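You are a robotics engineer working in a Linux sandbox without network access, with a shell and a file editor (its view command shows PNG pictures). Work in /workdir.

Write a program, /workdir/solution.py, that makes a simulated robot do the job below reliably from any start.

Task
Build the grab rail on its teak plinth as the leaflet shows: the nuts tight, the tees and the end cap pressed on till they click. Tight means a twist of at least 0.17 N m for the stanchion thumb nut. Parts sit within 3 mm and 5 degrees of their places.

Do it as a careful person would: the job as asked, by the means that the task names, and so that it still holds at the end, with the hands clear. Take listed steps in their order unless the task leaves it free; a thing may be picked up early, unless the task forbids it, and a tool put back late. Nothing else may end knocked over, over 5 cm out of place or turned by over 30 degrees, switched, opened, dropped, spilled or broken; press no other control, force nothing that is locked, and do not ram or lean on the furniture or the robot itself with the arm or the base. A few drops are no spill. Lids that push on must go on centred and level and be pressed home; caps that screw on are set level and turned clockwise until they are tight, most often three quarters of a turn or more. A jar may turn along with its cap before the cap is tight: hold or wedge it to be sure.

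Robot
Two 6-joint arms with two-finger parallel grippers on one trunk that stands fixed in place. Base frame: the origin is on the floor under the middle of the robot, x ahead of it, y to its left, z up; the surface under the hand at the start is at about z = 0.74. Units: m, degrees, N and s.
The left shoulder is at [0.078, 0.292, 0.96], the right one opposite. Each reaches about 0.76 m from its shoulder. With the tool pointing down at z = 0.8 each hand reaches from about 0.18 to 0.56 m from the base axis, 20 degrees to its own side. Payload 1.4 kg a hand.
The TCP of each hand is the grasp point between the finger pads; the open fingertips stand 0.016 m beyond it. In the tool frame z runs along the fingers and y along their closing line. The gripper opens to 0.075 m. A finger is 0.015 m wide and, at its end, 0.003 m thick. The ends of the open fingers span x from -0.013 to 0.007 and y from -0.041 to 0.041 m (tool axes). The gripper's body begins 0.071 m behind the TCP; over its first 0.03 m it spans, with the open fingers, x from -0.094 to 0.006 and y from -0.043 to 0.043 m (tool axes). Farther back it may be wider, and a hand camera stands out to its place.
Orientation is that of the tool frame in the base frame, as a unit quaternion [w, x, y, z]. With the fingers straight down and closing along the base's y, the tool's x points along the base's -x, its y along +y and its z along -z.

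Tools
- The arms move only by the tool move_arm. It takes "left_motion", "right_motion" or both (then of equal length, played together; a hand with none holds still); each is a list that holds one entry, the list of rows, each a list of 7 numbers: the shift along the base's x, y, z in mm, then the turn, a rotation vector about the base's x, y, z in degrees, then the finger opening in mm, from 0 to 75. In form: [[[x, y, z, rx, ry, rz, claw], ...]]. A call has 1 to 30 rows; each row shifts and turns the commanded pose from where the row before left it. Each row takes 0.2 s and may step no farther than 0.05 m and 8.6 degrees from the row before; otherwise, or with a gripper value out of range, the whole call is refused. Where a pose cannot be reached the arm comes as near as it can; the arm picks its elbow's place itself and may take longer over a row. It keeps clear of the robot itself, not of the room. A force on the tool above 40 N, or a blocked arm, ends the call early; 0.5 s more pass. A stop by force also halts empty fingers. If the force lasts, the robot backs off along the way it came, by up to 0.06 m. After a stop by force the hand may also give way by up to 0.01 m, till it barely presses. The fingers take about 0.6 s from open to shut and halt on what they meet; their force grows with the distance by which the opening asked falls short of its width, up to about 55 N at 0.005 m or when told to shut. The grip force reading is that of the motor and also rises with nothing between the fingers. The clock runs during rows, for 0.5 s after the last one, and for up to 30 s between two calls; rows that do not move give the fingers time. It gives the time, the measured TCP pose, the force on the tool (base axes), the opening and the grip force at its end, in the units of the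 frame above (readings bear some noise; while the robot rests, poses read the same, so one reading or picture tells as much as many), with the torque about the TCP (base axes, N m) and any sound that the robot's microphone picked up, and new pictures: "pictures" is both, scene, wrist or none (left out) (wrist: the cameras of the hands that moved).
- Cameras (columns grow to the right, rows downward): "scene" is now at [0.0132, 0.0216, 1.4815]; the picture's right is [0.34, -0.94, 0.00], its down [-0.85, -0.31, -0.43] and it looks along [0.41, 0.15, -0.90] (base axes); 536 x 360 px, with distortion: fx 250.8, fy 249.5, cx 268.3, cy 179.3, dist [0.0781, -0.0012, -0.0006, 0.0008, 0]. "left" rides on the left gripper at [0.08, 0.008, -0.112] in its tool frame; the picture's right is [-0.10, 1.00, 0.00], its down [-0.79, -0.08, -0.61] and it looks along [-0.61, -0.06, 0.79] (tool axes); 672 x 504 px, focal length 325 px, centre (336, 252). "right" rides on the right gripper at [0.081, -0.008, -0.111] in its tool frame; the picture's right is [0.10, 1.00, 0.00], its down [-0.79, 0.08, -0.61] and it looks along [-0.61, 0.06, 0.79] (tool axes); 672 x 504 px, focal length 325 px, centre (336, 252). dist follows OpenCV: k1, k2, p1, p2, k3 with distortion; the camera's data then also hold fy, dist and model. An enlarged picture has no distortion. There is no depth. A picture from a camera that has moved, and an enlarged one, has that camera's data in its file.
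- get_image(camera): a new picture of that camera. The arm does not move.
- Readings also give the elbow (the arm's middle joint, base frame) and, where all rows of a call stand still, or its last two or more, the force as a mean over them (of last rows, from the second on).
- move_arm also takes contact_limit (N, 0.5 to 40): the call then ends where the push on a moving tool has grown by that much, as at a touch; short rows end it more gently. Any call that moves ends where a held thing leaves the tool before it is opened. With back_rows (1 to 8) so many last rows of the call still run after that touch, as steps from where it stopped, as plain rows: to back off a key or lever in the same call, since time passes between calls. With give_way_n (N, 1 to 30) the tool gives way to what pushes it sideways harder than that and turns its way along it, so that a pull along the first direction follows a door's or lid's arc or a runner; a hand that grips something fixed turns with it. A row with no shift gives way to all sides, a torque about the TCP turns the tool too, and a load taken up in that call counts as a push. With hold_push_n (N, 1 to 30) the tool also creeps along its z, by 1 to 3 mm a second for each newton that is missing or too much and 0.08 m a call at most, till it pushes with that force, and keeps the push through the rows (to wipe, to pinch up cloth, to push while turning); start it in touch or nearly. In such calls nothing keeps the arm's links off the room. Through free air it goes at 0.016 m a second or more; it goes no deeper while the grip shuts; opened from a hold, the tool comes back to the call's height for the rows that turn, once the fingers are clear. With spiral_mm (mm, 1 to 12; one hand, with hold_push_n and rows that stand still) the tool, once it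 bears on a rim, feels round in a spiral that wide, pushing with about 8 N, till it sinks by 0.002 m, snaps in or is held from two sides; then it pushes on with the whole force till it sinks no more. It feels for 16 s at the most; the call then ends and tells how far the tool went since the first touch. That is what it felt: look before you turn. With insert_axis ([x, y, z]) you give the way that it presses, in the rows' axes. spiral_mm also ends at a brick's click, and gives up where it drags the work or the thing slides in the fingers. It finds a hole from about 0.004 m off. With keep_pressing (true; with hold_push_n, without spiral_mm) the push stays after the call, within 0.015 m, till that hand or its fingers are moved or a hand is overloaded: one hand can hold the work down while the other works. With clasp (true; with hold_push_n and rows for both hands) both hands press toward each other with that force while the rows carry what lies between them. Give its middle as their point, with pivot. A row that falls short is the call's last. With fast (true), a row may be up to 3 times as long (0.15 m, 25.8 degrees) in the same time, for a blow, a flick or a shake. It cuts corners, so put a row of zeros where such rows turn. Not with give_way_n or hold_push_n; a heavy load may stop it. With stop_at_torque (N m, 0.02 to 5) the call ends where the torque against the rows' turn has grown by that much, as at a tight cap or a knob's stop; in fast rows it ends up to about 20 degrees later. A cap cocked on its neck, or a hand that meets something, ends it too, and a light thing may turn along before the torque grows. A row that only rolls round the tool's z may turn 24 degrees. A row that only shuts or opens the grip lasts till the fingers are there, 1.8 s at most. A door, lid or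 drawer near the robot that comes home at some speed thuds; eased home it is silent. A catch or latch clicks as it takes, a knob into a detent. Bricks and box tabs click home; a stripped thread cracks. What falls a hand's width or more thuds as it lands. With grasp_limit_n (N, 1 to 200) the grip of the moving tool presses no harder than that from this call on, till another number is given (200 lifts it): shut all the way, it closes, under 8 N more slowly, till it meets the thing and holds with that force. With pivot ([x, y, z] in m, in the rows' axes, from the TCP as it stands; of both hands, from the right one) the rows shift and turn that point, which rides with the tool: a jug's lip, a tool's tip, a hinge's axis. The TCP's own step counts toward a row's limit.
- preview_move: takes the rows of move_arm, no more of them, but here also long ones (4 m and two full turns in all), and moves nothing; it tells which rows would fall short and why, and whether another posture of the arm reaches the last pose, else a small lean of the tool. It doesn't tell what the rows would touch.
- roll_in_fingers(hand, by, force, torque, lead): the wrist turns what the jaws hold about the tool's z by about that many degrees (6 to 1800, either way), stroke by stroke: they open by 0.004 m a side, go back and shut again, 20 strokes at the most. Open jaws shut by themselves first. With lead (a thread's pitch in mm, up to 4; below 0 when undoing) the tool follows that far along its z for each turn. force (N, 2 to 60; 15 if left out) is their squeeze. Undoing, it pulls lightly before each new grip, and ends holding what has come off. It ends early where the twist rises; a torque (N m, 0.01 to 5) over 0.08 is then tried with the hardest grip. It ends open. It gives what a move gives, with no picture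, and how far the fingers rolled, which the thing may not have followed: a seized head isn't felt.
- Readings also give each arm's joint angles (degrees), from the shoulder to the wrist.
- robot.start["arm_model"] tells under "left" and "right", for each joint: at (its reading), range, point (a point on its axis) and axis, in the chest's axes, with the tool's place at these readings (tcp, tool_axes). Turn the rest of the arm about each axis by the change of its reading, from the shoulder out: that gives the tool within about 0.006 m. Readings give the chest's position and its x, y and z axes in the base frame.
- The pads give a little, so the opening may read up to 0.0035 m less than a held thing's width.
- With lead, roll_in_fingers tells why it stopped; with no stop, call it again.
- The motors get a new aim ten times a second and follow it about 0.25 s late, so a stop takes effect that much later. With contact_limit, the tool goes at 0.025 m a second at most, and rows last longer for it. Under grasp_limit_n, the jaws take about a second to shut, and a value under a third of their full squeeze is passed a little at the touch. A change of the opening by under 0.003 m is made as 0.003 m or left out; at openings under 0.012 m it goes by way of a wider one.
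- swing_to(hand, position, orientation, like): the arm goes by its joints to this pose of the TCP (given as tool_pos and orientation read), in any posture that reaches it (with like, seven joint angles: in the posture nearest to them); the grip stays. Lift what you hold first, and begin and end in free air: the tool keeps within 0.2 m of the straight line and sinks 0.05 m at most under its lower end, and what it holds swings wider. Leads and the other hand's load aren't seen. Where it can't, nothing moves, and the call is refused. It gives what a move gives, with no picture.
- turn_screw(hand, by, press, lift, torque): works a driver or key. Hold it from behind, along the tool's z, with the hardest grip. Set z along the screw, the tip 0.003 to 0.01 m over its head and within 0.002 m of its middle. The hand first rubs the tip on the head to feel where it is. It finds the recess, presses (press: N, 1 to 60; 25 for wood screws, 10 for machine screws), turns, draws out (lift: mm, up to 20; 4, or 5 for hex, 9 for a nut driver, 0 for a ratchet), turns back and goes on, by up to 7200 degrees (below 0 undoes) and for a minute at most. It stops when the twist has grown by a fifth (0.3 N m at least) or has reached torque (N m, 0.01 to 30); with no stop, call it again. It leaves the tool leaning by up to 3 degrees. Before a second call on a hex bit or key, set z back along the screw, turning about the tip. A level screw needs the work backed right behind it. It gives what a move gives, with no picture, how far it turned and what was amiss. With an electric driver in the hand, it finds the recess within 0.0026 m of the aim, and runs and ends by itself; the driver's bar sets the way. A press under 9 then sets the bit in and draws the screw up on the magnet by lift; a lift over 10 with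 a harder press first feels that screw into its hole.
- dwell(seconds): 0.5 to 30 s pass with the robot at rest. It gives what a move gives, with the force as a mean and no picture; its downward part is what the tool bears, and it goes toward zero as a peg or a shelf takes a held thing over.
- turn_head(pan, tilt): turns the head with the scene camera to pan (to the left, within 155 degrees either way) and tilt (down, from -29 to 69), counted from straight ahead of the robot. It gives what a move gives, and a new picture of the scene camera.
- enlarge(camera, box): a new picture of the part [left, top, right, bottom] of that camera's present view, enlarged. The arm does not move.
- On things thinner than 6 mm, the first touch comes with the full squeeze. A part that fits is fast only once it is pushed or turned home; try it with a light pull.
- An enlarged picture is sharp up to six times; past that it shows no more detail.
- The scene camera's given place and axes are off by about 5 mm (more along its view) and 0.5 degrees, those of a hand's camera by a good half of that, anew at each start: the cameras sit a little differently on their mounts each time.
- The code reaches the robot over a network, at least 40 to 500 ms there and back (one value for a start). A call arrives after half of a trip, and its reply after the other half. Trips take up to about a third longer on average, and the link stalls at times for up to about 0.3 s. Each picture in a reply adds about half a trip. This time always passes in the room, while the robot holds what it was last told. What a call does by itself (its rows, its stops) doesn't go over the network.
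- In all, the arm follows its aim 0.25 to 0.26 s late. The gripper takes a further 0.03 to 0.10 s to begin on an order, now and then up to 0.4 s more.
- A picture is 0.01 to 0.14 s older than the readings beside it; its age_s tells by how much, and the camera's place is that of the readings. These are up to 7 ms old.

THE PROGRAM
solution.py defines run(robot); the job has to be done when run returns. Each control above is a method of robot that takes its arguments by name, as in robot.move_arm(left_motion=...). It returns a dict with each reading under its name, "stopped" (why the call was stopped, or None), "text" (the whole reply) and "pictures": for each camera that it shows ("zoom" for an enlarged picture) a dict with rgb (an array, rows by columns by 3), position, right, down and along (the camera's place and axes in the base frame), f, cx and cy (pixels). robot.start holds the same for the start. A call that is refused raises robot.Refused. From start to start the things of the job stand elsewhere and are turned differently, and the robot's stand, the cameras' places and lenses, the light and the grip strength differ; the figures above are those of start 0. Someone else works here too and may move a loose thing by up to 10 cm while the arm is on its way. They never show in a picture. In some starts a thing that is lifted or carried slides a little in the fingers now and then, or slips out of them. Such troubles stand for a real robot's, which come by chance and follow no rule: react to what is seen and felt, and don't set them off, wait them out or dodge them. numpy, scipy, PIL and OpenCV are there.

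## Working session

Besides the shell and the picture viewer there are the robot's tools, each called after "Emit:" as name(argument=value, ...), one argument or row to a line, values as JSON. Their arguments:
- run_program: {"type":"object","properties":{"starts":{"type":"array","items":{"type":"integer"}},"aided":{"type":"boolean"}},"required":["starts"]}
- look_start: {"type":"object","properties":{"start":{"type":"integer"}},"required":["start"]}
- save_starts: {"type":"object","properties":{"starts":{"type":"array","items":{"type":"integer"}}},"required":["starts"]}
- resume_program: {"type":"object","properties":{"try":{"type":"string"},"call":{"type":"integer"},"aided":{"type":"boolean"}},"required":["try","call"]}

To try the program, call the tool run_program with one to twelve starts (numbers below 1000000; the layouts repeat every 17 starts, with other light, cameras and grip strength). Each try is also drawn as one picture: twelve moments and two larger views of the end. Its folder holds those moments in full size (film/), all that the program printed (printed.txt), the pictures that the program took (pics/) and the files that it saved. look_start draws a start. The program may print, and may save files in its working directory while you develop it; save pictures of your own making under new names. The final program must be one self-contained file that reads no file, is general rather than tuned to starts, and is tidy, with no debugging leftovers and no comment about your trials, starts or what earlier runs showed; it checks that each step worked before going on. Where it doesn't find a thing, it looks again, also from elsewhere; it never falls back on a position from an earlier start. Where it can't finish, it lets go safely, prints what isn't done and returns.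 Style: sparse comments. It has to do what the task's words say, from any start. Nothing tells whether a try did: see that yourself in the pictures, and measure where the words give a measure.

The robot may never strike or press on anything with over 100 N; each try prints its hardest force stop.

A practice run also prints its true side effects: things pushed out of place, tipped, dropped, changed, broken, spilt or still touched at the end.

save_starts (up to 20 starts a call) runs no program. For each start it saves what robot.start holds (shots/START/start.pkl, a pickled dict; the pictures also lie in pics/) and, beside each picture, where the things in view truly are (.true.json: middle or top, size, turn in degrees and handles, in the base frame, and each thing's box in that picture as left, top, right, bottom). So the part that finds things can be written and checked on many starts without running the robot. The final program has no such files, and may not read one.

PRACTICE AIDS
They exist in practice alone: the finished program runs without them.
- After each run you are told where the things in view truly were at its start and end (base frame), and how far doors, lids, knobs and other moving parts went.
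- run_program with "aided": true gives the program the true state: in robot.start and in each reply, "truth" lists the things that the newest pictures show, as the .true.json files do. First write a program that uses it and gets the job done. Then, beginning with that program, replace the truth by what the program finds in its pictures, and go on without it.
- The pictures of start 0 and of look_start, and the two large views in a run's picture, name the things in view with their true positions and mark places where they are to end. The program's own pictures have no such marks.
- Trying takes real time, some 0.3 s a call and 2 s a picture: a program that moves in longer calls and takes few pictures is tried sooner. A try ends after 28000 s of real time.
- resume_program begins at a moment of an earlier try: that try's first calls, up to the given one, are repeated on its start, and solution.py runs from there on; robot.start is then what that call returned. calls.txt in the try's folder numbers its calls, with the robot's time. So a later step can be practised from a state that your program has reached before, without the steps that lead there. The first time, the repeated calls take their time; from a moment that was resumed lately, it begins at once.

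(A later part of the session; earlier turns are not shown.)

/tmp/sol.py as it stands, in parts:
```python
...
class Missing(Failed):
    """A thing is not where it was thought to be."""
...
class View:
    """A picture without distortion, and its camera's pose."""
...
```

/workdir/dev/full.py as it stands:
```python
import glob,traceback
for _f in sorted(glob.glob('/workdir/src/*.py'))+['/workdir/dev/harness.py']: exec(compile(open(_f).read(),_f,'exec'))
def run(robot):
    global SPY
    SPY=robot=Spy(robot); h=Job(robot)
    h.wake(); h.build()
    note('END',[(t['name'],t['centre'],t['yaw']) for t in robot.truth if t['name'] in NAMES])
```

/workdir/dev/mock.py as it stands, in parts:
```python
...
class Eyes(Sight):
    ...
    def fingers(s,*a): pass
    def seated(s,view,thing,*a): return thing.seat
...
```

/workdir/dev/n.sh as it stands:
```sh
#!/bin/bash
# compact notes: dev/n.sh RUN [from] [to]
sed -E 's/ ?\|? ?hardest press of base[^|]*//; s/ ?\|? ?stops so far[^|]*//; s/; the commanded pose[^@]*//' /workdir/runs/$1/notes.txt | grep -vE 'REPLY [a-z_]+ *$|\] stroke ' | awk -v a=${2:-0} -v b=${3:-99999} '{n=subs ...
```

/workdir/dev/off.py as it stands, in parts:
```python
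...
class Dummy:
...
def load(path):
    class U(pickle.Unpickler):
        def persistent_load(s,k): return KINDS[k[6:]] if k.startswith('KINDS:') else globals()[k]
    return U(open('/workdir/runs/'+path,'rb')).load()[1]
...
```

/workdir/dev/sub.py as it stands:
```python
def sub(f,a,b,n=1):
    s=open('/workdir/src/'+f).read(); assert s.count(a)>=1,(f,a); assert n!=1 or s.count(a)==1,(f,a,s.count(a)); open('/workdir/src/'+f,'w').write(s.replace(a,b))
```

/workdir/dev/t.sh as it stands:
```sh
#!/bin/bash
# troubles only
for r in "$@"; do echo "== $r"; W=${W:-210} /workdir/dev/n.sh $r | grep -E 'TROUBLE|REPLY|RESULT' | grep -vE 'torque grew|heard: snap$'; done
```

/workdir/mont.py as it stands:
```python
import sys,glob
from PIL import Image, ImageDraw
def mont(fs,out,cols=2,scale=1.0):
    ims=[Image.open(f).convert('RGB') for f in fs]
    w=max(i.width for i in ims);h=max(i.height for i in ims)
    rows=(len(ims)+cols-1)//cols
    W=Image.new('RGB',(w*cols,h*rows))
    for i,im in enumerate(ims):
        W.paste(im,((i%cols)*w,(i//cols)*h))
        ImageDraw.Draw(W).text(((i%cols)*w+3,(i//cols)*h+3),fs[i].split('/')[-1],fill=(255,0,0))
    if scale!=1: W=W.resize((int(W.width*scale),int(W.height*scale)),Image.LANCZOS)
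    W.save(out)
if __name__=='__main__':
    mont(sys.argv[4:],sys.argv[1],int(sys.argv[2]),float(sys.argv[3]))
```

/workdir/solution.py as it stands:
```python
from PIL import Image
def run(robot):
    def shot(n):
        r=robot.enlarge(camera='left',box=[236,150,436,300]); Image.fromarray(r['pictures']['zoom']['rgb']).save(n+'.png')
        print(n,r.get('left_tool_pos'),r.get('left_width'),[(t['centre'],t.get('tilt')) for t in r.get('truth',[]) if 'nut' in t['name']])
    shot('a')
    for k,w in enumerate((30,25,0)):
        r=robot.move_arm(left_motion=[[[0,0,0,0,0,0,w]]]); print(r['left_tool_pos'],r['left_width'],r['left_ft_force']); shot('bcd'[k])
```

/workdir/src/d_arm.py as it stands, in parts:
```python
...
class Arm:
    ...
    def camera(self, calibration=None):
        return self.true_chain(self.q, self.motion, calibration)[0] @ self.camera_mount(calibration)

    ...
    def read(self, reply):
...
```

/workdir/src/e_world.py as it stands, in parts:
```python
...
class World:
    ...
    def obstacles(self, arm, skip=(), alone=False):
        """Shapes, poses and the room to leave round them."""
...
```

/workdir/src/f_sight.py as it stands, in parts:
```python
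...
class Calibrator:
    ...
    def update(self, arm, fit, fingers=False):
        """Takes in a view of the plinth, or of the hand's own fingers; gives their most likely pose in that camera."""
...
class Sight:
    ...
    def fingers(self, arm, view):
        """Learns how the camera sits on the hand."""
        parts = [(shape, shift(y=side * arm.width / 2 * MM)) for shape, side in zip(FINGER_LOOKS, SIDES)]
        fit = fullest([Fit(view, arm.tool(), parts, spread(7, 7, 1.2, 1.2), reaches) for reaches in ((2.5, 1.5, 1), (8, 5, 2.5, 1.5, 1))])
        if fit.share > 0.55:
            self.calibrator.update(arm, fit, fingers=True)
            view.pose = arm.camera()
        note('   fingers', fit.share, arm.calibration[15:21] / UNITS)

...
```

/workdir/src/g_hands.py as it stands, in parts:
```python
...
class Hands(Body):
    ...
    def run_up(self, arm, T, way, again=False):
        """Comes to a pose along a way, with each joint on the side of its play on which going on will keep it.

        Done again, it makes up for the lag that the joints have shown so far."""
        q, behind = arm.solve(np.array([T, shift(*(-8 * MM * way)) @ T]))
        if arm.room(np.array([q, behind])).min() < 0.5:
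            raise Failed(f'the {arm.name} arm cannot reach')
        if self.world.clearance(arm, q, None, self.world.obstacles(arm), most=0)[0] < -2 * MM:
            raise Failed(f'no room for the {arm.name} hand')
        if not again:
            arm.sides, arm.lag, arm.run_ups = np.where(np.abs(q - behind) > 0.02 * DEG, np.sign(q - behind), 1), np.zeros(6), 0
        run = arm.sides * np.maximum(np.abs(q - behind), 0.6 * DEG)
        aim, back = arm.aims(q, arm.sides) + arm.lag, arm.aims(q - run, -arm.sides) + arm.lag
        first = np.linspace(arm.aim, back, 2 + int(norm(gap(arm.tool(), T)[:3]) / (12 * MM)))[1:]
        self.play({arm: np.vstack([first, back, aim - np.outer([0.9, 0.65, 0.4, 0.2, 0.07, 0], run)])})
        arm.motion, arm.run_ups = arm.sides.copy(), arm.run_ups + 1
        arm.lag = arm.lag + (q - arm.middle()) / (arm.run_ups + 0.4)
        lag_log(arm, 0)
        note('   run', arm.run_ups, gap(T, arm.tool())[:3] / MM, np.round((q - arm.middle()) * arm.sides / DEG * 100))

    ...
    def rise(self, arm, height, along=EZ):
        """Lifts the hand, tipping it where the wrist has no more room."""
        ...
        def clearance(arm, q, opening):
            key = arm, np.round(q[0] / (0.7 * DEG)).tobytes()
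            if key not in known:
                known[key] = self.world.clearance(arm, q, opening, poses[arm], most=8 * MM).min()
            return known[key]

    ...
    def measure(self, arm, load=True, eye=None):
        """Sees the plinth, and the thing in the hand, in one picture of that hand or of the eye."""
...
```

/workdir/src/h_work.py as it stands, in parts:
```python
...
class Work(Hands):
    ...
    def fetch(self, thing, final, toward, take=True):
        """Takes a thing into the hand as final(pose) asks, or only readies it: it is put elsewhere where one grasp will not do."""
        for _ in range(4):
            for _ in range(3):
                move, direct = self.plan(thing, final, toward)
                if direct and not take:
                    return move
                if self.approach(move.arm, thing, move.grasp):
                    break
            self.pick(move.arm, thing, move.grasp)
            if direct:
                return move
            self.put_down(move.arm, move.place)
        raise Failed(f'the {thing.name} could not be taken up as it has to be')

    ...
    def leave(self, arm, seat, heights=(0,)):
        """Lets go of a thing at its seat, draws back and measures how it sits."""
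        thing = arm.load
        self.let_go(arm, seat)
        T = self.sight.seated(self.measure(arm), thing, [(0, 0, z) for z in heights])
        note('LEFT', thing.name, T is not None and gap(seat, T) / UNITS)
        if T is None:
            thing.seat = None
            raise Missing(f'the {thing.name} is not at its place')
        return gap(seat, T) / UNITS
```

```bash
cd /workdir && python3 - <<'E'
exec(open('/workdir/dev/sub.py').read())
sub('g_hands.py',"self.world.clearance(arm, q, None, self.world.obstacles(arm), most=0)[0] < -2 * MM:","self.world.clearance(arm, q, None, [(shape, B, 0) for shape, B, _ in self.world.obstacles(arm)], most=0)[0] < -3 * MM:")
sub('h_work.py','''        T = self.sight.seated(self.measure(arm), thing, [(0, 0, z) for z in heights])
        note('LEFT', thing.name, T is not None and gap(seat, T) / UNITS)
        if T is None:
            thing.seat = None
            raise Missing(f'the {thing.name} is not at its place')
        return gap(seat, T) / UNITS
''','''        for _ in range(3):
            T = self.sight.seated(self.measure(arm), thing, [(0, 0, z) for z in heights])
            note('LEFT', thing.name, T is not None and gap(seat, T) / UNITS)
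            if T is not None:
                return
            self.rise(arm, 20 * MM)
        thing.seat = None
        raise Missing(f'the {thing.name} is not at its place')
''')
E
cat > /tmp/tf.py <<'E'
exec(open('/workdir/dev/off.py').read())
def note(*a): print(*a)
for s in (0,1,2,5,7,20,33):
    st=pickle.load(open(f'/workdir/shots/{s}/start.pkl','rb')); h=Hands(Dummy(st))
    for a in h.arms:
        v=View(st['pictures'][a.name]); v.pose=a.camera(); t=time.time(); h.sight.fingers(a,v); h.sight.fingers(a,v)
E
python3 /tmp/tf.py; cp dev/full.py solution.py
```

```text
   fingers 0.6874685488693002 [-2.83 -0.05 -2.   -0.02 -0.13  0.13]
   fingers 0.68758306612985 [-2.9  -0.08 -2.02 -0.04 -0.13  0.14]
   fingers 0.6614169967068093 [-0.03  4.45 -3.52 -0.21  0.   -0.  ]
   fingers 0.6617084695398807 [-0.04  4.55 -3.58 -0.21  0.01 -0.  ]
   fingers 0.6790106828607942 [-1.33 -1.59  0.7   0.15  0.07  0.25]
   fingers 0.6736658280512885 [-1.5  -1.57  0.71  0.17  0.13  0.28]
   fingers 0.6065808416638327 [-0.34 -2.32  5.36  0.13 -0.03 -0.01]
   fingers 0.6066273689466087 [-0.34 -2.35  5.42  0.14 -0.04 -0.02]
   fingers 0.6792082326693667 [ 0.94  3.1  -1.52 -0.07  0.09  0.04]
   fingers 0.6793372969039613 [ 0.91  3.24 -1.56 -0.04  0.11  0.05]
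   fingers 0.6444965004079086 [ 1.6  -4.78 -3.39  0.12  0.18 -0.14]
   fingers 0.6440677966101694 [ 1.48 -5.02 -3.39  0.07  0.23 -0.18]
   fingers 0.6846436913713421 [ 0.32  0.44  4.15  0.    0.08 -0.05]
   fingers 0.6846575474905733 [ 0.21  0.47  4.19  0.01  0.13 -0.07]
   fingers 0.6124233158397905 [-0.42  1.78 -0.31 -0.1   0.02  0.12]
   fingers 0.6120347042583464 [-0.45  1.8  -0.32 -0.12  0.03  0.14]
   fingers 0.6107058615340024 [ 0.34 -0.31 -1.8   0.    0.11  0.14]
   fingers 0.610831666601759 [ 0.25 -0.33 -1.84 -0.01  0.15  0.16]
   fingers 0.6679965909223686 [-0.2   0.79  4.76 -0.04  0.02  0.12]
   fingers 0.662714397440605 [-0.21  0.8   4.82 -0.04  0.03  0.14]
   fingers 0.6348550075134418 [-1.3  -1.12 -1.28  0.   -0.03 -0.03]
   fingers 0.6365089687367891 [-1.41 -1.2  -1.29 -0.03  0.   -0.03]
   fingers 0.5404446994628203 [0. 0. 0. 0. 0. 0.]
   fingers 0.5404446994628203 [0. 0. 0. 0. 0. 0.]
   fingers 0.5740279549604685 [2.14 0.94 4.25 0.02 0.2  0.14]
   fingers 0.5739883471122652 [2.1  1.01 4.28 0.04 0.24 0.15]
   fingers 0.6678757475940197 [ 3.6  -0.43 -2.32 -0.05  0.23 -0.03]
   fingers 0.6688349455898481 [ 3.63 -0.51 -2.33 -0.09  0.24 -0.03]
```

```bash
cd /workdir && python3 - <<'E'
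exec(open('/workdir/dev/sub.py').read())
sub('f_sight.py',"        if fit.share > 0.55:\n            self.calibrator.update(arm, fit, fingers=True)","        if fit.share > 0.5:\n            self.calibrator.update(arm, fit, fingers=True)")
E
```

```text
(no output)
```

Emit:
run_program(
  starts=[5,7],
  aided=true,
)

```text
start 5: the program ran to its end; ended at 1830 s after 943 calls; force stops 0; side effects: none; picture: runs/052_start5/film.png
truly, at the start (base frame, m): teak plinth middle [0.416, 0.147, 0.763], turned -92.0 degrees; stanchion pad middle [0.372, 0.343, 0.744], turned -85.0 degrees; rail stanchion middle [0.418, 0.409, 0.773], turned -92.0 degrees; stanchion pad middle [0.394, -0.058, 0.744], turned -96.0 degrees; rail stanchion middle [0.362, -0.162, 0.773], turned -108.0 degrees; leather grip middle [0.595, 0.199, 0.769], turned -177.0 degrees; grab rail tube middle [0.536, 0.205, 0.764], turned -177.0 degrees; tee fitting middle [0.535, 0.419, 0.755], turned 106.0 degrees; tee fitting middle [0.504, -0.145, 0.755], turned 104.0 degrees; stanchion thumb nut middle [0.6, 0.457, 0.747], turned -71.0 degrees; stanchion thumb nut middle [0.584, -0.238, 0.747], turned 161.0 degrees; stanchion thumb nut middle [0.609, -0.067, 0.747], turned 150.0 degrees; rail end cap middle [0.621, -0.001, 0.753], turned -137.0 degrees; teal vinyl pleat middle [0.34, -0.318, 0.756], turned 0.0 degrees; blue vinyl bolster middle [0.425, -0.318, 0.759], turned 0.0 degrees; white vinyl pleat middle [0.51, -0.318, 0.756], turned 0.0 degrees
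truly, at the end (base frame, m): teak plinth middle [0.416, 0.146, 0.763], turned -93.0 degrees; stanchion pad middle [0.421, 0.245, 0.767], turned -93.0 degrees; rail stanchion middle [0.421, 0.245, 0.804], turned -93.0 degrees; stanchion pad middle [0.411, 0.046, 0.767], turned -92.0 degrees; rail stanchion middle [0.411, 0.047, 0.804], turned -93.0 degrees; leather grip middle [0.416, 0.148, 0.85], turned -3.0 degrees; grab rail tube middle [0.416, 0.149, 0.851], turned -3.0 degrees; tee fitting middle [0.421, 0.245, 0.842], turned 87.0 degrees; tee fitting middle [0.411, 0.047, 0.842], turned 87.0 degrees; stanchion thumb nut middle [0.37, 0.248, 0.782], turned 84.0 degrees; stanchion thumb nut middle [0.47, 0.244, 0.782], turned -104.0 degrees; stanchion thumb nut middle [0.461, 0.044, 0.782], turned -110.0 degrees; stanchion thumb nut middle [0.362, 0.048, 0.782], turned 178.0 degrees; rail end cap middle [0.409, 0.01, 0.851], turned -3.0 degrees; teal vinyl pleat middle [0.34, -0.318, 0.756], turned 0.0 degrees; blue vinyl bolster middle [0.425, -0.318, 0.759], turned 0.0 degrees
The grab rail is built.

start 7: the program ran to its end; ended at 1239 s after 744 calls; force stops 0; side effects: none; picture: runs/052_start7/film.png
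truly, at the start (base frame, m): teak plinth middle [0.429, 0.027, 0.763], turned -97.0 degrees; stanchion pad middle [0.453, 0.221, 0.744], turned -91.0 degrees; rail stanchion middle [0.41, 0.319, 0.773], turned 124.0 degrees; stanchion pad middle [0.528, -0.174, 0.744], turned -98.0 degrees; rail stanchion middle [0.438, -0.248, 0.773], turned -89.0 degrees; leather grip middle [0.622, 0.028, 0.769], turned 179.0 degrees; grab rail tube middle [0.564, 0.037, 0.764], turned 179.0 degrees; tee fitting middle [0.531, 0.332, 0.755], turned -27.0 degrees; tee fitting middle [0.584, -0.27, 0.755], turned -152.0 degrees; stanchion thumb nut middle [0.596, 0.245, 0.747], turned 30.0 degrees; stanchion thumb nut middle [0.646, 0.255, 0.747], turned 72.0 degrees; stanchion thumb nut middle [0.759, -0.186, 0.747], turned 155.0 degrees; stanchion thumb nut middle [0.458, -0.302, 0.747], turned 110.0 degrees; rail end cap middle [0.654, -0.191, 0.753], turned -56.0 degrees; teal vinyl pleat middle [0.39, -0.418, 0.756], turned 0.0 degrees; blue vinyl bolster middle [0.475, -0.418, 0.759], turned 0.0 degrees
truly, at the end (base frame, m): teak plinth middle [0.428, 0.027, 0.763], turned -97.0 degrees; stanchion pad middle [0.44, 0.125, 0.767], turned -97.0 degrees; rail stanchion middle [0.441, 0.125, 0.804], turned 83.0 degrees; stanchion pad middle [0.415, -0.072, 0.767], turned -97.0 degrees; rail stanchion middle [0.415, -0.072, 0.804], turned -98.0 degrees; leather grip middle [0.622, 0.028, 0.769], turned 179.0 degrees; grab rail tube middle [0.564, 0.037, 0.764], turned 179.0 degrees; tee fitting middle [0.531, 0.332, 0.755], turned -27.0 degrees; tee fitting middle [0.584, -0.27, 0.755], turned -152.0 degrees; stanchion thumb nut middle [0.391, 0.132, 0.782], turned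 -87.0 degrees; stanchion thumb nut middle [0.49, 0.12, 0.782], turned 34.0 degrees; stanchion thumb nut middle [0.759, -0.186, 0.747], turned 155.0 degrees; stanchion thumb nut middle [0.465, -0.079, 0.782], turned 55.0 degrees; rail end cap middle [0.654, -0.191, 0.753], turned -56.0 degrees; teal vinyl pleat middle [0.39, -0.418, 0.756], turned 0.0 degrees; blue vinyl bolster middle [0.475, -0.418, 0.759], turned 0.0 degrees
Stopped at nut 4: the plinth is not to be seen. Not done: nut 4, the left tee, the right tee, the grip and the tube, the end cap, centring the grip
While letting go: the plinth is not to be seen
While letting go: the plinth is not to be seen
While letting go: the plinth is not to be seen
```

```bash
cd /workdir; dev/t.sh 052_start5 052_start7; W=180 dev/n.sh 052_start5 | grep -E 'pick|ENTRY|WIGGLE|LEFT|nut seat|CHECK' | cut -c1-130
```

```text
== 052_start5
[196 356s] TROUBLE fasten Missing the nut is not where it was @ fasten>set_nut>bring>fetch>approach 
[299 575s] TROUBLE fasten Failed the right arm cannot reach @ fasten>set_nut>enter>line_up>run_up 
[312 596s] REPLY move_arm stopped in row 9 (right hand): the force on the tool changed by as much as was asked
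[576 1136s] TROUBLE set_tee Missing the plinth is not where it was @ set_tee>enter>_m>measure 
[589 1154s] REPLY move_arm stopped in row 1 (right hand): the force on the tool changed by as much as was asked
[760 1497s] TROUBLE thread_tube Failed the tube does not go through @ thread_tube>feed 
[802 1591s] TROUBLE thread_tube Failed the tube does not go through @ thread_tube>feed 
[892 1748s] RESULT 1.75 [  -0.  -123.   111.7]
[892 1748s] TROUBLE finish Failed the grip has slid off the middle @ finish 
[943 1830s] RESULT 1.375 [  -0.  -123.3  111.9]
== 052_start7
[331 608s] TROUBLE fasten Failed the nut does not go on @ fasten>set_nut>enter 
[344 627s] REPLY move_arm stopped in row 8 (right hand): the force on the tool changed by as much as was asked
[415 736s] TROUBLE fasten Failed the nut does not go on @ fasten>set_nut>enter 
[428 758s] REPLY move_arm stopped in row 10 (right hand): the force on the tool changed by as much as was asked
[501 868s] TROUBLE fasten Failed the nut does not go on @ fasten>set_nut>enter 
[514 888s] REPLY move_arm stopped in row 11 (right hand): the force on the tool changed by as much as was asked
[584 997s] TROUBLE fasten Failed the nut does not go on @ fasten>set_nut>enter 
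[597 1018s] REPLY move_arm stopped in row 10 (right hand): the force on the tool changed by as much as was asked
[670 1191s] TROUBLE fasten Failed no way to take the nut to its place @ fasten>set_nut>bring>fetch>plan 
[681 1200s] TROUBLE fasten Missing the plinth is not to be seen @ recover>recover>survey>__init__>find_plinth 
[690 1206s] TROUBLE fasten Missing the plinth is not to be seen @ recover>recover>survey>__init__>find_plinth 
[699 1211s] TROUBLE fasten Missing the plinth is not to be seen @ recover>recover>survey>__init__>find_plinth 
[708 1217s] TROUBLE fasten Missing the plinth is not to be seen @ recover>recover>survey>__init__>find_plinth 
[717 1222s] TROUBLE fasten Missing the plinth is not to be seen @ recover>recover>survey>__init__>find_plinth 
[33 60s] CHECKPOINT 1 33
[33 60s] CHECKPOINT 2 33
[41 75s] pick pad [ 2.  -1.7  0.8] [-1.9  0.5  2.3] [ -7.1  26.8 128.9  12.7  90.4  -1.1]
[42 77s] pick again [-0.3  0.1  0.8] [-3.9  1.1  3.4]
[54 91s] ENTRY pad 23 21.9 [-1.   0.5  6.7]
[56 97s] WIGGLE 15.9 [-3.3  2.1  0.2]
[60 102s] LEFT pad [ 0.8 -0.1 -0.5 -0.1  0.1 -0.1]
[60 102s] CHECKPOINT 3 60
[68 113s] pick pad [ 2.1 -2.2  4.4] [ 0.4 -0.8  0.5] [45.1 64.7 54.6 55.6 97.1 40.2]
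[69 115s] pick again [-0.2 -1.   1.5] [-5.2  4.7  0.4]
[77 124s] ENTRY pad 23 15.3 [-1.   0.7  0.5]
[81 129s] LEFT pad [-0.1  0.   0.3 -0.1  0.3 -0. ]
[81 129s] CHECKPOINT 4 81
[88 139s] pick stanchion [ 0.7 -2.   1.4] [-0.1 -0.4  2.3] [-14.8  40.9  93.6  44.5  89.9 -13.6]
[89 141s] pick again [-0.1 -0.1  2.1] [-0.7  0.4  1.9]
[101 156s] ENTRY stanchion 15 6.3 [ 3.3  0.7 -1.3]
[105 160s] LEFT stanchion [-0.2 -0.2 -0.2 -0.6 -0.4 -0.2]
[105 160s] CHECKPOINT 5 105
[113 175s] pick stanchion [-2.1  0.2 -1.2] [-1.3 -1.4  1.1] [ 24.9  24.8 121.4  20.8  89.7  -7. ]
[114 177s] pick again [-0.4  0.5 -0.8] [-0.7 -1.2  1.9]
[124 190s] ENTRY stanchion 15 5.6 [ 0.8 -0.5  0.1]
[128 194s] LEFT stanchion [ 0.2  0.9 -0.2  0.3  0.1 -0.6]
[128 194s] CHECKPOINT 6 128
[137 211s] pick nut [-0.9 -2.   0.1] [-6.3 -1.9  0.1] [-15.7  66.6  52.9  38.9  89.   -4. ]
[138 213s] pick again [ 1.4 -0.1 -0.2] [-8.7 -2.2  1.4]
[148 224s] ENTRY nut 5.0 0.1 [-0.9  0.3  4.3]
[151 227s] LEFT nut [-0.   0.6 -0.3 -0.  -0.2 -0. ]
[193 348s] nut seat [ 49.8 100.4  33.3]
[193 348s] CHECKPOINT 7 193
[217 396s] pick nut [-2.9 -2.5 -0.3] [-5.9 -1.5  1. ] [-8.9 76.7 34.1 43.5 91.6  2.2]
[218 398s] pick again [ 1.3 -0.5  2.7] [-5.5 -0.2  1.4]
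[232 420s] pick nut [-0.5 -1.6  0.7] [0.4 0.4 2.1] [-12.3  47.9  90.   46.5  91.2   8.8]
[240 430s] ENTRY nut 5.0 -0.9 [2.2 0.2 4. ]
[243 432s] LEFT nut [-0.3  0.7 -1.9 -0.   0.1 -0. ]
[285 551s] nut seat [-50.   99.9  34.7]
[285 551s] CHECKPOINT 8 285
[294 568s] pick nut [-0.  -3.3  1.2] [-2.5 -0.1  0.5] [ 7.1 68.6 47.4 50.5 93.   4.6]
[295 570s] pick again [ 0.  -1.2  1. ] [-6.  -0.2  0.5]
[331 626s] pick nut [-0.6  0.6 -0.2] [-3.3  5.6  0.5] [56.1 70.6 43.2 60.3 91.6  7. ]
[343 640s] ENTRY nut 5.0 1.5 [ 5.2 -2.9  2.3]
[346 643s] LEFT nut [ 0.1  0.1 -0.1 -0.1  0.2  0. ]
[397 776s] nut seat [  50.2 -100.2   35.2]
[397 776s] CHECKPOINT 9 397
[406 799s] pick nut [-0.3  2.3  0.3] [-7.4 -3.3  0.4] [23.8 71.6 44.4 35.4 92.7  1.3]
[407 801s] pick again [ 0.6 -0.2  0.8] [-5.  -2.8  1.3]
[420 820s] pick nut [-0.8  0.9  0.4] [-9.1 -6.   0.6] [28.5 75.4 33.3 58.2 90.8 -3.6]
[432 835s] ENTRY nut 5.0 1.0 [-0.9 -2.4  3.8]
[435 838s] LEFT nut [ 0.1 -0.1  0.5 -0.1 -0.1  0. ]
[478 964s] nut seat [-50.  -99.9  34.9]
[478 964s] CHECKPOINT 10 478
[486 979s] pick tee [ 1.9 -1.6  4.5] [0.3 0.4 1.7] [-13.2  69.2  46.3  57.3  92.    3.8]
[487 981s] pick again [0.2 0.7 1.1] [-2.5  0.   2.1]
[500 1001s] pick tee [-1.3  0.5 -0.2] [-0.5 -1.   1.1] [-11.3  68.7  51.7  72.6  96.6 -29.4]
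[512 1024s] pick tee [-1.3  1.9  0.1] [-2.1  1.7  1.6] [20.5 41.6 89.4 45.3 97.4 41.6]
[513 1026s] pick again [ 0.   1.  -0.6] [ 0.4 -0.7  0.6]
[525 1041s] ENTRY tee 19.799999999999997 11.8 [2.6 0.3 1.2]
[537 1058s] LEFT tee [-0.  -0.1 -0.1 -0.1  0.1 -0.3]
[537 1058s] CHECKPOINT 11 537
[546 1079s] pick tee [1.6 0.9 0.6] [ 0.4 -0.6  1.8] [ 24.8  60.7  64.6  56.   91.4 -81.8]
[559 1103s] pick tee [ 1.7 -0.2 -0.4] [-0.1 -0.9  2.5] [  18.4   51.8   82.3   54.1   61.9 -105. ]
[572 1130s] pick tee [0.9 0.3 0.3] [-1.  -0.2  1.5] [ 26.9  36.8 103.8  41.2 101.2  88.2]
[610 1183s] pick tee [ 1.  -1.   3.4] [-1.7  1.2  1.4] [ 54.7  70.9  37.6  72.4 100.1  76.8]
[611 1185s] pick again [-1.1 -0.7 -2.5] [ 1.7 -2.5  1.1]
[623 1199s] ENTRY tee 19.799999999999997 13.8 [-1.1  1.   0.9]
[630 1209s] LEFT tee [ 0.1 -0.  -0.2  0.1  0.  -1.2]
[630 1209s] CHECKPOINT 12 630
[638 1229s] pick grip [ 1.  -0.3  2.9] [-5.6  0.3  1.4] [  8.   68.7  46.8  57.   87.6 101.8]
[639 1231s] pick again [1.8 1.1 2.6] [ 2.  -0.7  1. ]
[655 1260s] pick tube [ 3.  -0.8  3.7] [0.5 0.3 0.7] [  9.7  65.4  50.9  69.3 100.5 104.4]
[656 1263s] pick again [ 2.4 -0.6  1.9] [ 4.3 -0.7  0.8]
[697 1342s] pick grip [-1.6  2.5  1.1] [ 0.4 -0.3  0.9] [ 30.2  38.7 105.5  32.8  91.2  -2.5]
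[698 1344s] pick again [-1.8  1.   0.6] [ 1.1 -0.3  2. ]
[835 1647s] CHECKPOINT 13 835
[843 1662s] pick cap [-0.4  1.6  0.4] [-7.3 -4.3  0.6] [28.2 74.  44.2 23.1 89.7 -3.3]
[856 1686s] pick cap [-1.1  1.   0.7] [-9.6 -3.1  1.7] [ 17.9  76.2  43.8  52.3  62.8 107.9]
[865 1701s] ENTRY cap 17 9.2 [-2.9 -2.7  0.7]
[871 1710s] CHECKPOINT 14 871
[943 1830s] CHECKPOINT 15 943
```

View /workdir/runs/052_start5/film.png

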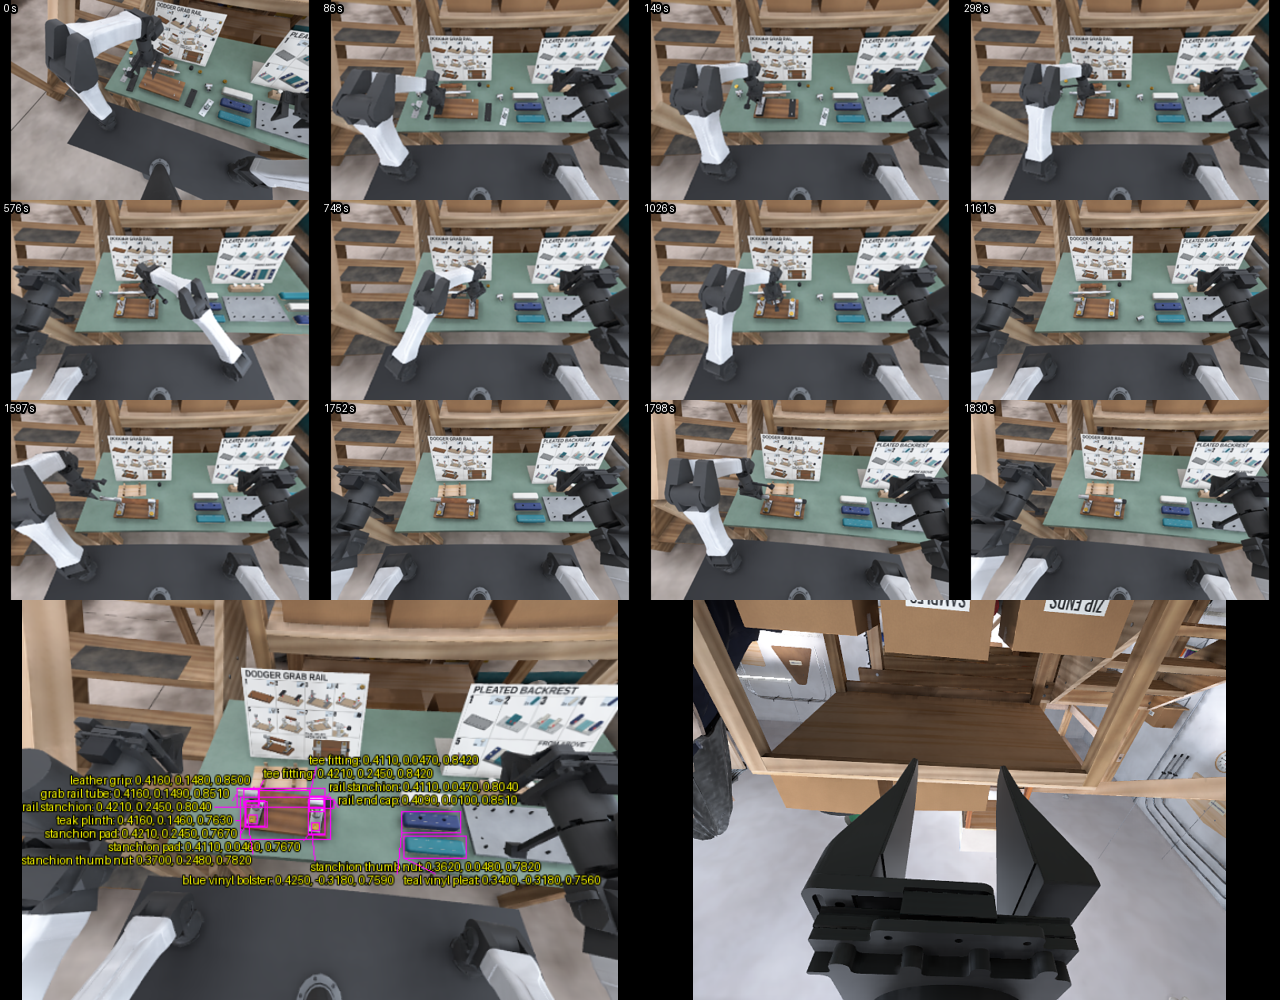

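```bash
cd /workdir && W=170 dev/n.sh 052_start7 260 335; grep -E '^\[(2[7-9][0-9]|30[0-9]) ' runs/052_start7/all.txt | grep -E 'TRUTH|fit nut' | cut -c1-150 | head -40
```

```text
[262 503s] nut seat [-49.8 100.1  34.9]
[262 503s] CHECKPOINT 8 262
[271 522s] pick nut [ 0.4  0.9 -0.1] [ 3.  -1.7  0.9] [  2.3  44.5  94.   38.3  85.4 -46.1]
[277 529s] line_up 0 [-2.1 -1.7  7.3] [ 0.5 -0.3  0.4]
[279 531s] line_up 1 [-1.6 -1.8  5.7] [ 0.5 -0.5  0.1]
[281 534s] line_up 2 [-1.  -1.   6.9] [ 0.2 -0.4  0.2]
[283 536s] ENTRY nut 5.0 3.0 [3.3 0.1 3.6]
[285 542s] WIGGLE 3.0 [-9.6 -4.6  1.3]
[289 546s] line_up 0 [-1.5 -2.4  5. ] [ 0.6 -0.4  0.5]
[291 548s] line_up 1 [-2.6 -0.9  8.7] [-0.2 -0.4 -0.1]
[293 551s] line_up 2 [-1.1  0.9  9.9] [-0.2 -0.2 -0.2]
[295 553s] ENTRY nut 5.0 8.6 [-2.5 -1.   3.8]
[297 560s] WIGGLE 8.7 [-6.8 -3.8  3.9]
[301 563s] line_up 0 [-0.8 -2.   7.7] [ 0.2 -0.7  0.3]
[303 566s] line_up 1 [-2.  -2.6  6. ] [ 0.3 -0.4  0. ]
[305 568s] line_up 2 [ 0.8 -0.1  9.1] [-0.   0.4  0.1]
[307 570s] ENTRY nut 5.0 9.0 [6.2 2.7 6.4]
[309 577s] WIGGLE 9.0 [-6.  -2.6  3.8]
[313 580s] line_up 0 [-1.1 -1.5  8.4] [ 0.  -0.4  0.3]
[315 583s] line_up 1 [0.2 0.5 8.8] [0.1 0.2 0.3]
[317 585s] ENTRY nut 5.0 8.8 [-6.3 -3.8  5.7]
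[319 592s] WIGGLE 8.8 [-1.8  0.1  3.3]
[323 595s] line_up 0 [-1.3 -1.5  7.8] [ 0.3 -0.6  0.2]
[325 598s] line_up 1 [ 0.2 -0.4  8.8] [ 0.1 -0.5 -0.1]
[327 600s] ENTRY nut 5.0 8.7 [5.6 1.6 6. ]
[329 606s] WIGGLE 8.8 [-6.  -2.2  3.3]
[331 608s] TROUBLE fasten Failed the nut does not go on @ fasten>set_nut>enter 
[275 526s]    fit nut share 0.87 n 50 [-0.  -0.3  0.2] [ 0.1 -0.2 -0. ]
[275 526s]    TRUTH right nut rel [ 0.9 -0.7  0. ] plinth [-5.2  0.2  2. ] yaw 24
[277 529s]    fit nut share 0.83 n 48 [ 0.6 -0.1 -0.5] [ 0.  -0.2 -0. ]
[277 529s]    TRUTH right nut rel [ 0.1 -1.   0.9] plinth [-5.7  1.1  2. ] yaw 23
[279 531s]    fit nut share 0.86 n 51 [ 0.  -0.  -0.1] [ 0. -0.  0.]
[279 531s]    TRUTH right nut rel [ 0.7 -1.2  0.2] plinth [-6.1  1.1  2.2] yaw 24
[281 534s]    fit nut share 0.88 n 51 [-0. -0. -0.] [ 0.   0.1 -0. ]
[281 534s]    TRUTH right nut rel [ 0.2 -1.5  0.4] plinth [-6.1  1.   1.9] yaw 24
[283 536s]    TRUTH right nut rel [ 0.2 -1.6  0.4] plinth [-5.9  1.2  2.3] yaw 24
[285 542s]    TRUTH right nut rel [-0.  -1.8  0.2] plinth [-5.5  0.7  2.2] yaw 24
[287 543s]    fit nut share 0.88 n 52 [ 0.5  0.2 -0.2] [ 0.  -0.3 -0. ]
[287 543s]    TRUTH right nut rel [ 1.1 -1.   0.2] plinth [-6.7  0.   3.9] yaw 24
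[289 546s]    fit nut share 0.80 n 48 [-0.  -0.1 -0. ] [ 0. -0.  0.]
[289 546s]    fit nut share 0.36 n 21 [-0.9  0.6 -1.4] [-0.   0.3  0. ]
[289 546s]    fit nut share 0.71 n 40 [ 1.8  0.2 -0.6] [-0.  -1.4 -0. ]
[289 546s]    fit nut share 0.52 n 29 [-0.8  0.5 -0.9] [ 0.   0.2 -0. ]
[289 546s]    fit nut share 0.80 n 48 [ 0.1 -0.1 -0.2] [ 0.  -0.1  0. ]
[289 546s]    fit nut share 0.74 n 42 [-1.3  0.  -3.1] [-0.  -0.6  0. ]
[289 546s]    fit nut share 0.71 n 39 [-3.6  0.3 -4.9] [-0.  -1.7  0. ]
[289 546s]    fit nut share 0.87 n 53 [-3.5 -0.4 -1.8] [-0.  -0.6  0. ]
[289 546s]    fit nut share 0.18 n 12 [ 0.1 -0.4 -0.1] [-0.  -0.2  0. ]
[289 546s]    fit nut share 0.18 n 13 [2.3 0.8 1.3] [-0. -0.  0.]
[289 546s]    TRUTH right nut rel [-0.2 -1.7  0.5] plinth [-6.1  0.9  2.1] yaw 23
[291 548s]    fit nut share 0.87 n 52 [ 0.3 -0.3 -0.4] [-0.  -0.3 -0. ]
[291 548s]    TRUTH right nut rel [-0.2 -2.3  1.2] plinth [-6.   0.9  2.3] yaw 24
[293 551s]    fit nut share 0.87 n 52 [-0.1  0.2  0.1] [-0.  -0.2 -0. ]
[293 551s]    TRUTH right nut rel [-0.4 -1.6  1.4] plinth [-6.1  0.9  2.2] yaw 24
[295 553s]    TRUTH right nut rel [ 0.2 -1.1  1.2] plinth [-5.9  0.5  2. ] yaw 24
[297 560s]    TRUTH right nut rel [-0.  -1.3  1. ] plinth [-5.1 -0.5  2.1] yaw 23
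[299 561s]    fit nut share 0.86 n 52 [ 0.1 -0.1 -0.1] [ 0.  -0.2 -0. ]
[299 561s]    TRUTH right nut rel [-0.5 -1.9  1.4] plinth [-4.8 -0.5  2.9] yaw 23
[301 563s]    fit nut share 0.87 n 52 [ 0.1  0.1 -0.1] [ 0. -0. -0.]
[301 563s]    TRUTH right nut rel [-0.6 -1.5  1.2] plinth [-6.2  0.9  2.3] yaw 23
[303 566s]    fit nut share 0.85 n 51 [ 0.5 -0.1 -0.4] [-0.  -0.2  0. ]
[303 566s]    TRUTH right nut rel [-0.8 -2.   1.4] plinth [-6.   1.   2.4] yaw 24
[305 568s]    fit nut share 0.87 n 52 [-0.2  0.2  0.1] [ 0.1 -0.1  0. ]
[305 568s]    TRUTH right nut rel [-0.9 -1.9  1.6] plinth [-6.   0.6  2.4] yaw 24
[307 570s]    TRUTH right nut rel [-1.  -1.8  1.5] plinth [-6.   0.9  2. ] yaw 24
[309 577s]    TRUTH right nut rel [-0.9 -1.6  1.3] plinth [-6.3  0.6  2.2] yaw 24
```

```bash
cd /workdir && python3 mont.py /tmp/m.png 2 1 runs/052_start7/fits/02{81,83,93,95}.jpg; sed -n '280,296p' runs/052_start7/calls.txt | cut -c1-400; grep -E '^\[(29[0-5]) ' runs/052_start7/all.txt | grep -v 'fit nut' | cut -c1-150
```

```text
280 533.7 s move_arm
281 533.8 s get_image
282 535.5 s move_arm
283 535.6 s get_image
284 542.0 s move_arm
285 542.1 s get_image
286 543.2 s move_arm
287 543.3 s get_image
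288 545.8 s move_arm
289 545.9 s get_image
290 548.5 s move_arm
291 548.6 s get_image
292 551.0 s move_arm
293 551.0 s get_image
294 553.1 s move_arm
295 553.1 s get_image
296 559.5 s move_arm
[290 548s]    run 2 [-2.  -0.6 -0.6] [  8.  -3. -14.  29.  41.  10.]
[291 548s]    fit plinth share 0.78 n 434 [ 0.2  0.6 -0.2] [ 0.1 -0.1  0.1]
[291 548s]    TRUTH right nut rel [-0.2 -2.3  1.2] plinth [-6.   0.9  2.3] yaw 24
[291 548s] line_up 1 [-2.6 -0.9  8.7] [-0.2 -0.4 -0.1]
[292 551s]    run 3 [-0.7  0.3  0.9] [  0. -23.  62.  70.  28.  17.]
[293 551s]    fit plinth share 0.77 n 434 [ 0.1  0.4 -0.3] [ 0.  -0.1  0.1]
[293 551s]    TRUTH right nut rel [-0.4 -1.6  1.4] plinth [-6.1  0.9  2.2] yaw 24
[293 551s] line_up 2 [-1.1  0.9  9.9] [-0.2 -0.2 -0.2]
[295 553s]    fit plinth share 0.78 n 432 [ 0.4  0.  -0.6] [-0.  -0.1 -0. ]
[295 553s]    TRUTH right nut rel [ 0.2 -1.1  1.2] plinth [-5.9  0.5  2. ] yaw 24
[295 553s] ENTRY nut 5.0 8.6 [-2.5 -1.   3.8]
```

View /tmp/m.png

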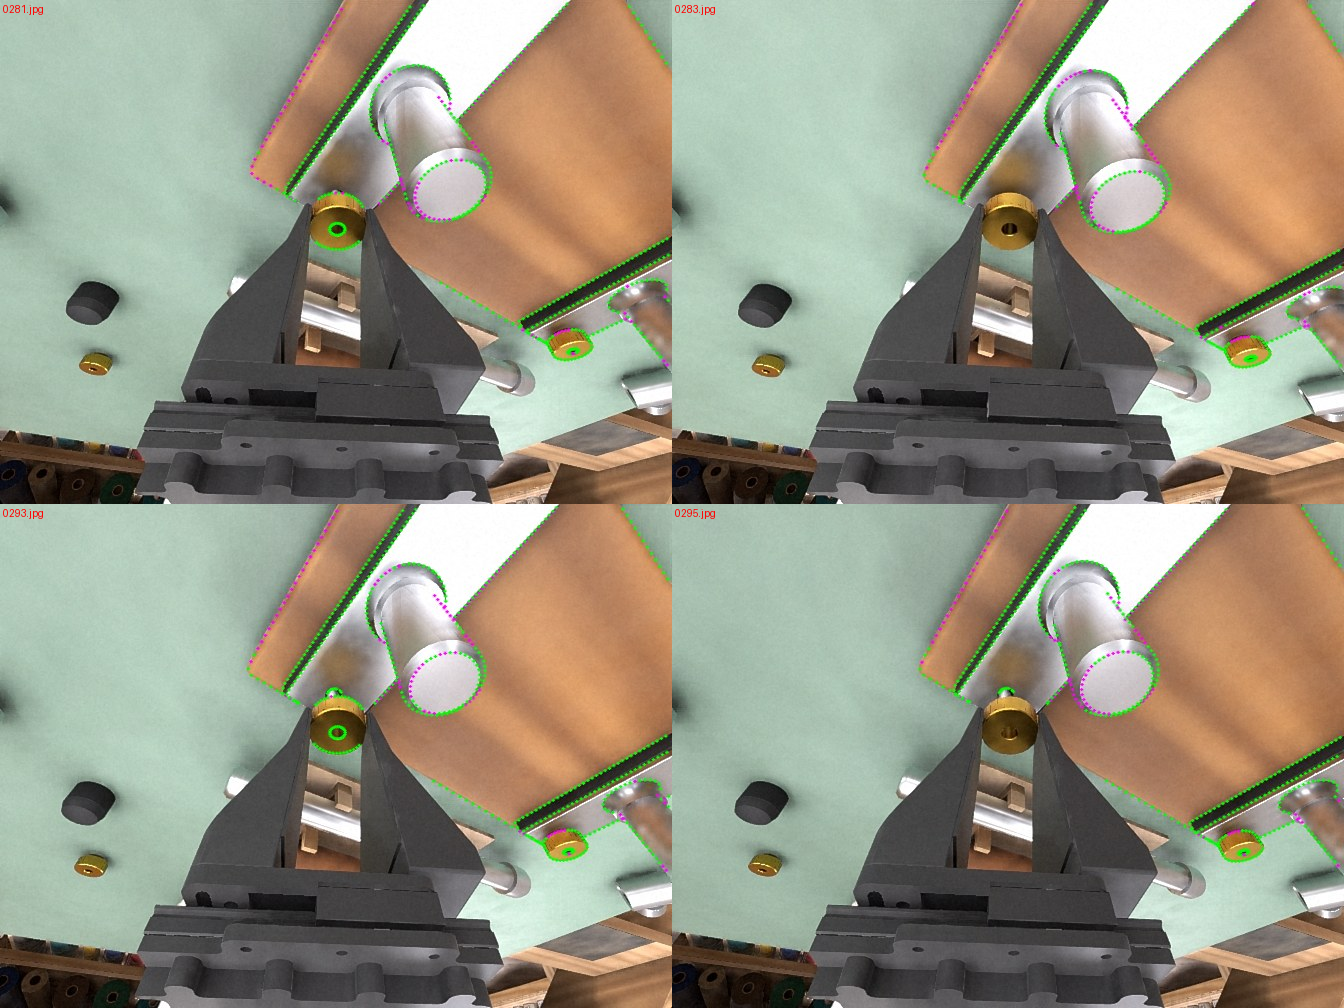

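```bash
cd /workdir && W=150 dev/n.sh 052_start7 345 672 | grep -vE 'survey' | awk '{$2=""; print}' | cut -c1-110 | grep -vE 'line_up [0-9].*XXX' | paste - - | column -t -s$'\t' | cut -c1-200
```

```text
bash: column: command not found
```

```bash
cd /workdir && W=150 dev/n.sh 052_start7 345 672 | grep -E 'pick|ENTRY|WIGGLE|LEFT|window|seat|TROUB' | cut -c1-120; grep -E '^\[(27[5-9]|28[0-9]|29[0-9]|30[0-9]) ' runs/052_start7/all.txt | grep ' run ' ; grep -n '^r nut' runs/052_start7/lag.txt | head -14 | cut -c1-200
```

```text
[363 654s] pick nut [0.4 1.7 0.5] [1.5 0.1 0.8] [ 11.8  36.3 111.   32.7  89.1  -6.7]
[375 670s] ENTRY nut 5.0 7.3 [1.6 1.1 4.3]
[377 677s] WIGGLE 7.2 [-5.4 -3.3  2.1]
[383 683s] ENTRY nut 5.0 7.2 [3.6 1.9 4.3]
[385 690s] WIGGLE 7.1 [-4.3 -0.9  1.5]
[391 696s] ENTRY nut 5.0 7.3 [2.8 1.2 7. ]
[393 703s] WIGGLE 6.2 [-8.3 -4.8  3.2]
[401 712s] ENTRY nut 5.0 7.7 [-4.8 -3.   3.8]
[403 719s] WIGGLE 7.8 [-6.5 -3.5  2.9]
[411 728s] ENTRY nut 5.0 7.3 [4.7 2.8 5.1]
[413 735s] WIGGLE 7.3 [-8.8 -4.4  2.7]
[415 736s] TROUBLE fasten Failed the nut does not go on @ fasten>set_nut>enter 
[447 784s] pick nut [-0.6  1.4  0.5] [ 0.4 -0.8  0.9] [  9.8  36.9 110.4  32.8  89.    1.4]
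[457 796s] ENTRY nut 5.0 7.1 [4.  3.3 5.5]
[459 803s] WIGGLE 7.1 [-6.3 -3.   2.6]
[469 815s] ENTRY nut 5.0 8.7 [-3.2 -2.2  2.8]
[471 821s] WIGGLE 8.7 [-4.8 -3.6  2.2]
[479 830s] ENTRY nut 5.0 9.0 [3.4 3.5 5.6]
[481 837s] WIGGLE 8.9 [-6.6 -3.3  3. ]
[489 846s] ENTRY nut 5.0 8.7 [1.8 1.9 4.9]
[491 853s] WIGGLE 8.7 [-6.4 -2.5  2.4]
[497 859s] ENTRY nut 5.0 8.7 [1.1 0.8 4.9]
[499 866s] WIGGLE 8.8 [-9.7 -4.6  2.6]
[501 868s] TROUBLE fasten Failed the nut does not go on @ fasten>set_nut>enter 
[533 915s] pick nut [ 0.3  2.2 -0.5] [-2.5 -1.6  2.5] [  9.6  37.1 110.   33.1  89.    0.9]
[534 917s] pick again [1.5 0.  0.1] [ 0.9 -0.2  1. ]
[544 930s] ENTRY nut 5.0 8.8 [1.8 0.1 6.1]
[546 937s] WIGGLE 8.9 [-5.9 -2.5  2.7]
[554 946s] ENTRY nut 5.0 8.9 [ 1.1 -1.5  3.5]
[556 953s] WIGGLE 8.9 [-6.4 -2.7  3.2]
[562 960s] ENTRY nut 5.0 10.1 [ 1.  -0.5  5.1]
[564 967s] WIGGLE 10.2 [-8.2 -4.2  3.2]
[570 973s] ENTRY nut 5.0 9.4 [-1.7 -1.3  3.8]
[572 980s] WIGGLE 9.4 [-7.6 -2.3  2.5]
[580 989s] ENTRY nut 5.0 9.4 [-4.6 -2.7  4.2]
[582 996s] WIGGLE 9.4 [-5.9 -2.7  2.4]
[584 997s] TROUBLE fasten Failed the nut does not go on @ fasten>set_nut>enter 
[615 1042s] pick nut [0.5 1.5 1.1] [ 0.9 -0.7  2.1] [ 10.6  31.8 117.1  26.2  89.    1.9]
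[623 1051s] ENTRY nut 5.0 2.4 [2.3 0.8 5.5]
[625 1058s] WIGGLE 2.4 [-4.7 -2.   2. ]
[628 1060s] LEFT nut [ 0.4 -0.4  0.4  0.1 -0.1  0. ]
[628 1060s] window right 0 105 -33
[670 1191s] nut seat [  49.9 -100.3   34.3]
[670 1191s] TROUBLE fasten Failed no way to take the nut to its place @ fasten>set_nut>bring>fetch>plan 
[276 529s]    run 1 [-1.5 -0.2 -2.7] [ -9. -50.  28.  36. -10. -28.]
[278 531s]    run 2 [-1.5 -1.7 -3.4] [  6. -51.  11.  31.  -8.  -1.]
[280 534s]    run 3 [-0.5 -1.1 -2.3] [ 15. -37.  12.  15.  17.  -3.]
[288 546s]    run 1 [-0.6 -1.4 -5.6] [  2. -69.  -7. -23. -33. -27.]
[290 548s]    run 2 [-2.  -0.6 -0.6] [  8.  -3. -14.  29.  41.  10.]
[292 551s]    run 3 [-0.7  0.3  0.9] [  0. -23.  62.  70.  28.  17.]
[300 563s]    run 1 [-1.6 -0.7 -2.4] [  9. -57.  45.  59.  30.  -4.]
[302 566s]    run 2 [-1.2 -2.3 -3.6] [ 13. -45.  -5.  17.  -9.  14.]
[304 568s]    run 3 [ 0.8 -1.1  0.1] [ 11.   9. -13. -14. -16.  -4.]
33:r nut 1 28.303 56.631 59.626 59.502 89.726 6.186 1.0 1.0 1.0 -1.0 1.0 1.0 0.154 0.098 0.695 -0.731 0.338 0.063
34:r nut 2 28.259 57.049 59.183 59.706 89.602 5.889 1.0 1.0 1.0 -1.0 1.0 1.0 0.235 -0.268 0.722 -0.938 0.284 0.136
35:r nut 3 28.194 56.863 59.268 59.481 89.311 5.871 1.0 1.0 1.0 -1.0 1.0 1.0 0.352 -0.339 0.78 -0.903 0.505 0.114
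36:r nut 1 28.141 57.479 58.624 60.046 89.627 6.06 1.0 1.0 1.0 -1.0 1.0 1.0 0.264 -0.086 0.354 -0.144 0.11 0.067
37:r nut 2 28.175 57.147 58.489 60.323 88.923 5.595 1.0 1.0 1.0 -1.0 1.0 1.0 0.34 0.082 0.234 -0.501 0.609 0.248
38:r nut 3 28.3 57.752 57.018 61.247 89.086 5.599 1.0 1.0 1.0 -1.0 1.0 1.0 0.294 -0.131 0.932 -1.028 0.65 0.359
39:r nut 1 27.966 58.626 56.11 62.096 89.028 5.772 1.0 1.0 1.0 -1.0 1.0 1.0 0.334 0.026 0.872 -0.964 0.74 0.303
40:r nut 2 28.163 58.483 56.789 61.487 89.417 5.625 1.0 1.0 1.0 -1.0 1.0 1.0 0.436 -0.262 0.693 -0.965 0.567 0.458
41:r nut 3 28.197 58.446 55.999 61.724 89.501 5.806 1.0 1.0 1.0 -1.0 1.0 1.0 0.471 0.091 0.594 -0.729 0.462 0.334
42:r nut 1 28.066 58.993 55.297 62.698 89.122 5.87 1.0 1.0 1.0 -1.0 1.0 1.0 0.37 0.191 0.639 -0.743 0.546 0.218
43:r nut 2 28.31 59.074 54.889 62.698 89.593 6.023 1.0 1.0 1.0 -1.0 1.0 1.0 0.303 0.108 0.956 -0.864 0.253 0.004
44:r nut 1 28.158 59.696 54.11 63.714 89.317 5.797 1.0 1.0 1.0 -1.0 1.0 1.0 0.259 -0.046 0.912 -0.958 0.35 0.196
45:r nut 2 28.157 59.596 53.907 63.613 89.147 5.476 1.0 1.0 1.0 -1.0 1.0 1.0 0.43 -0.341 1.661 -1.494 0.616 0.51
48:r nut 1 33.313 54.764 63.184 61.394 88.467 -59.474 1.0 1.0 1.0 -1.0 1.0 1.0 0.341 0.625 0.528 -0.353 0.74 0.477
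```

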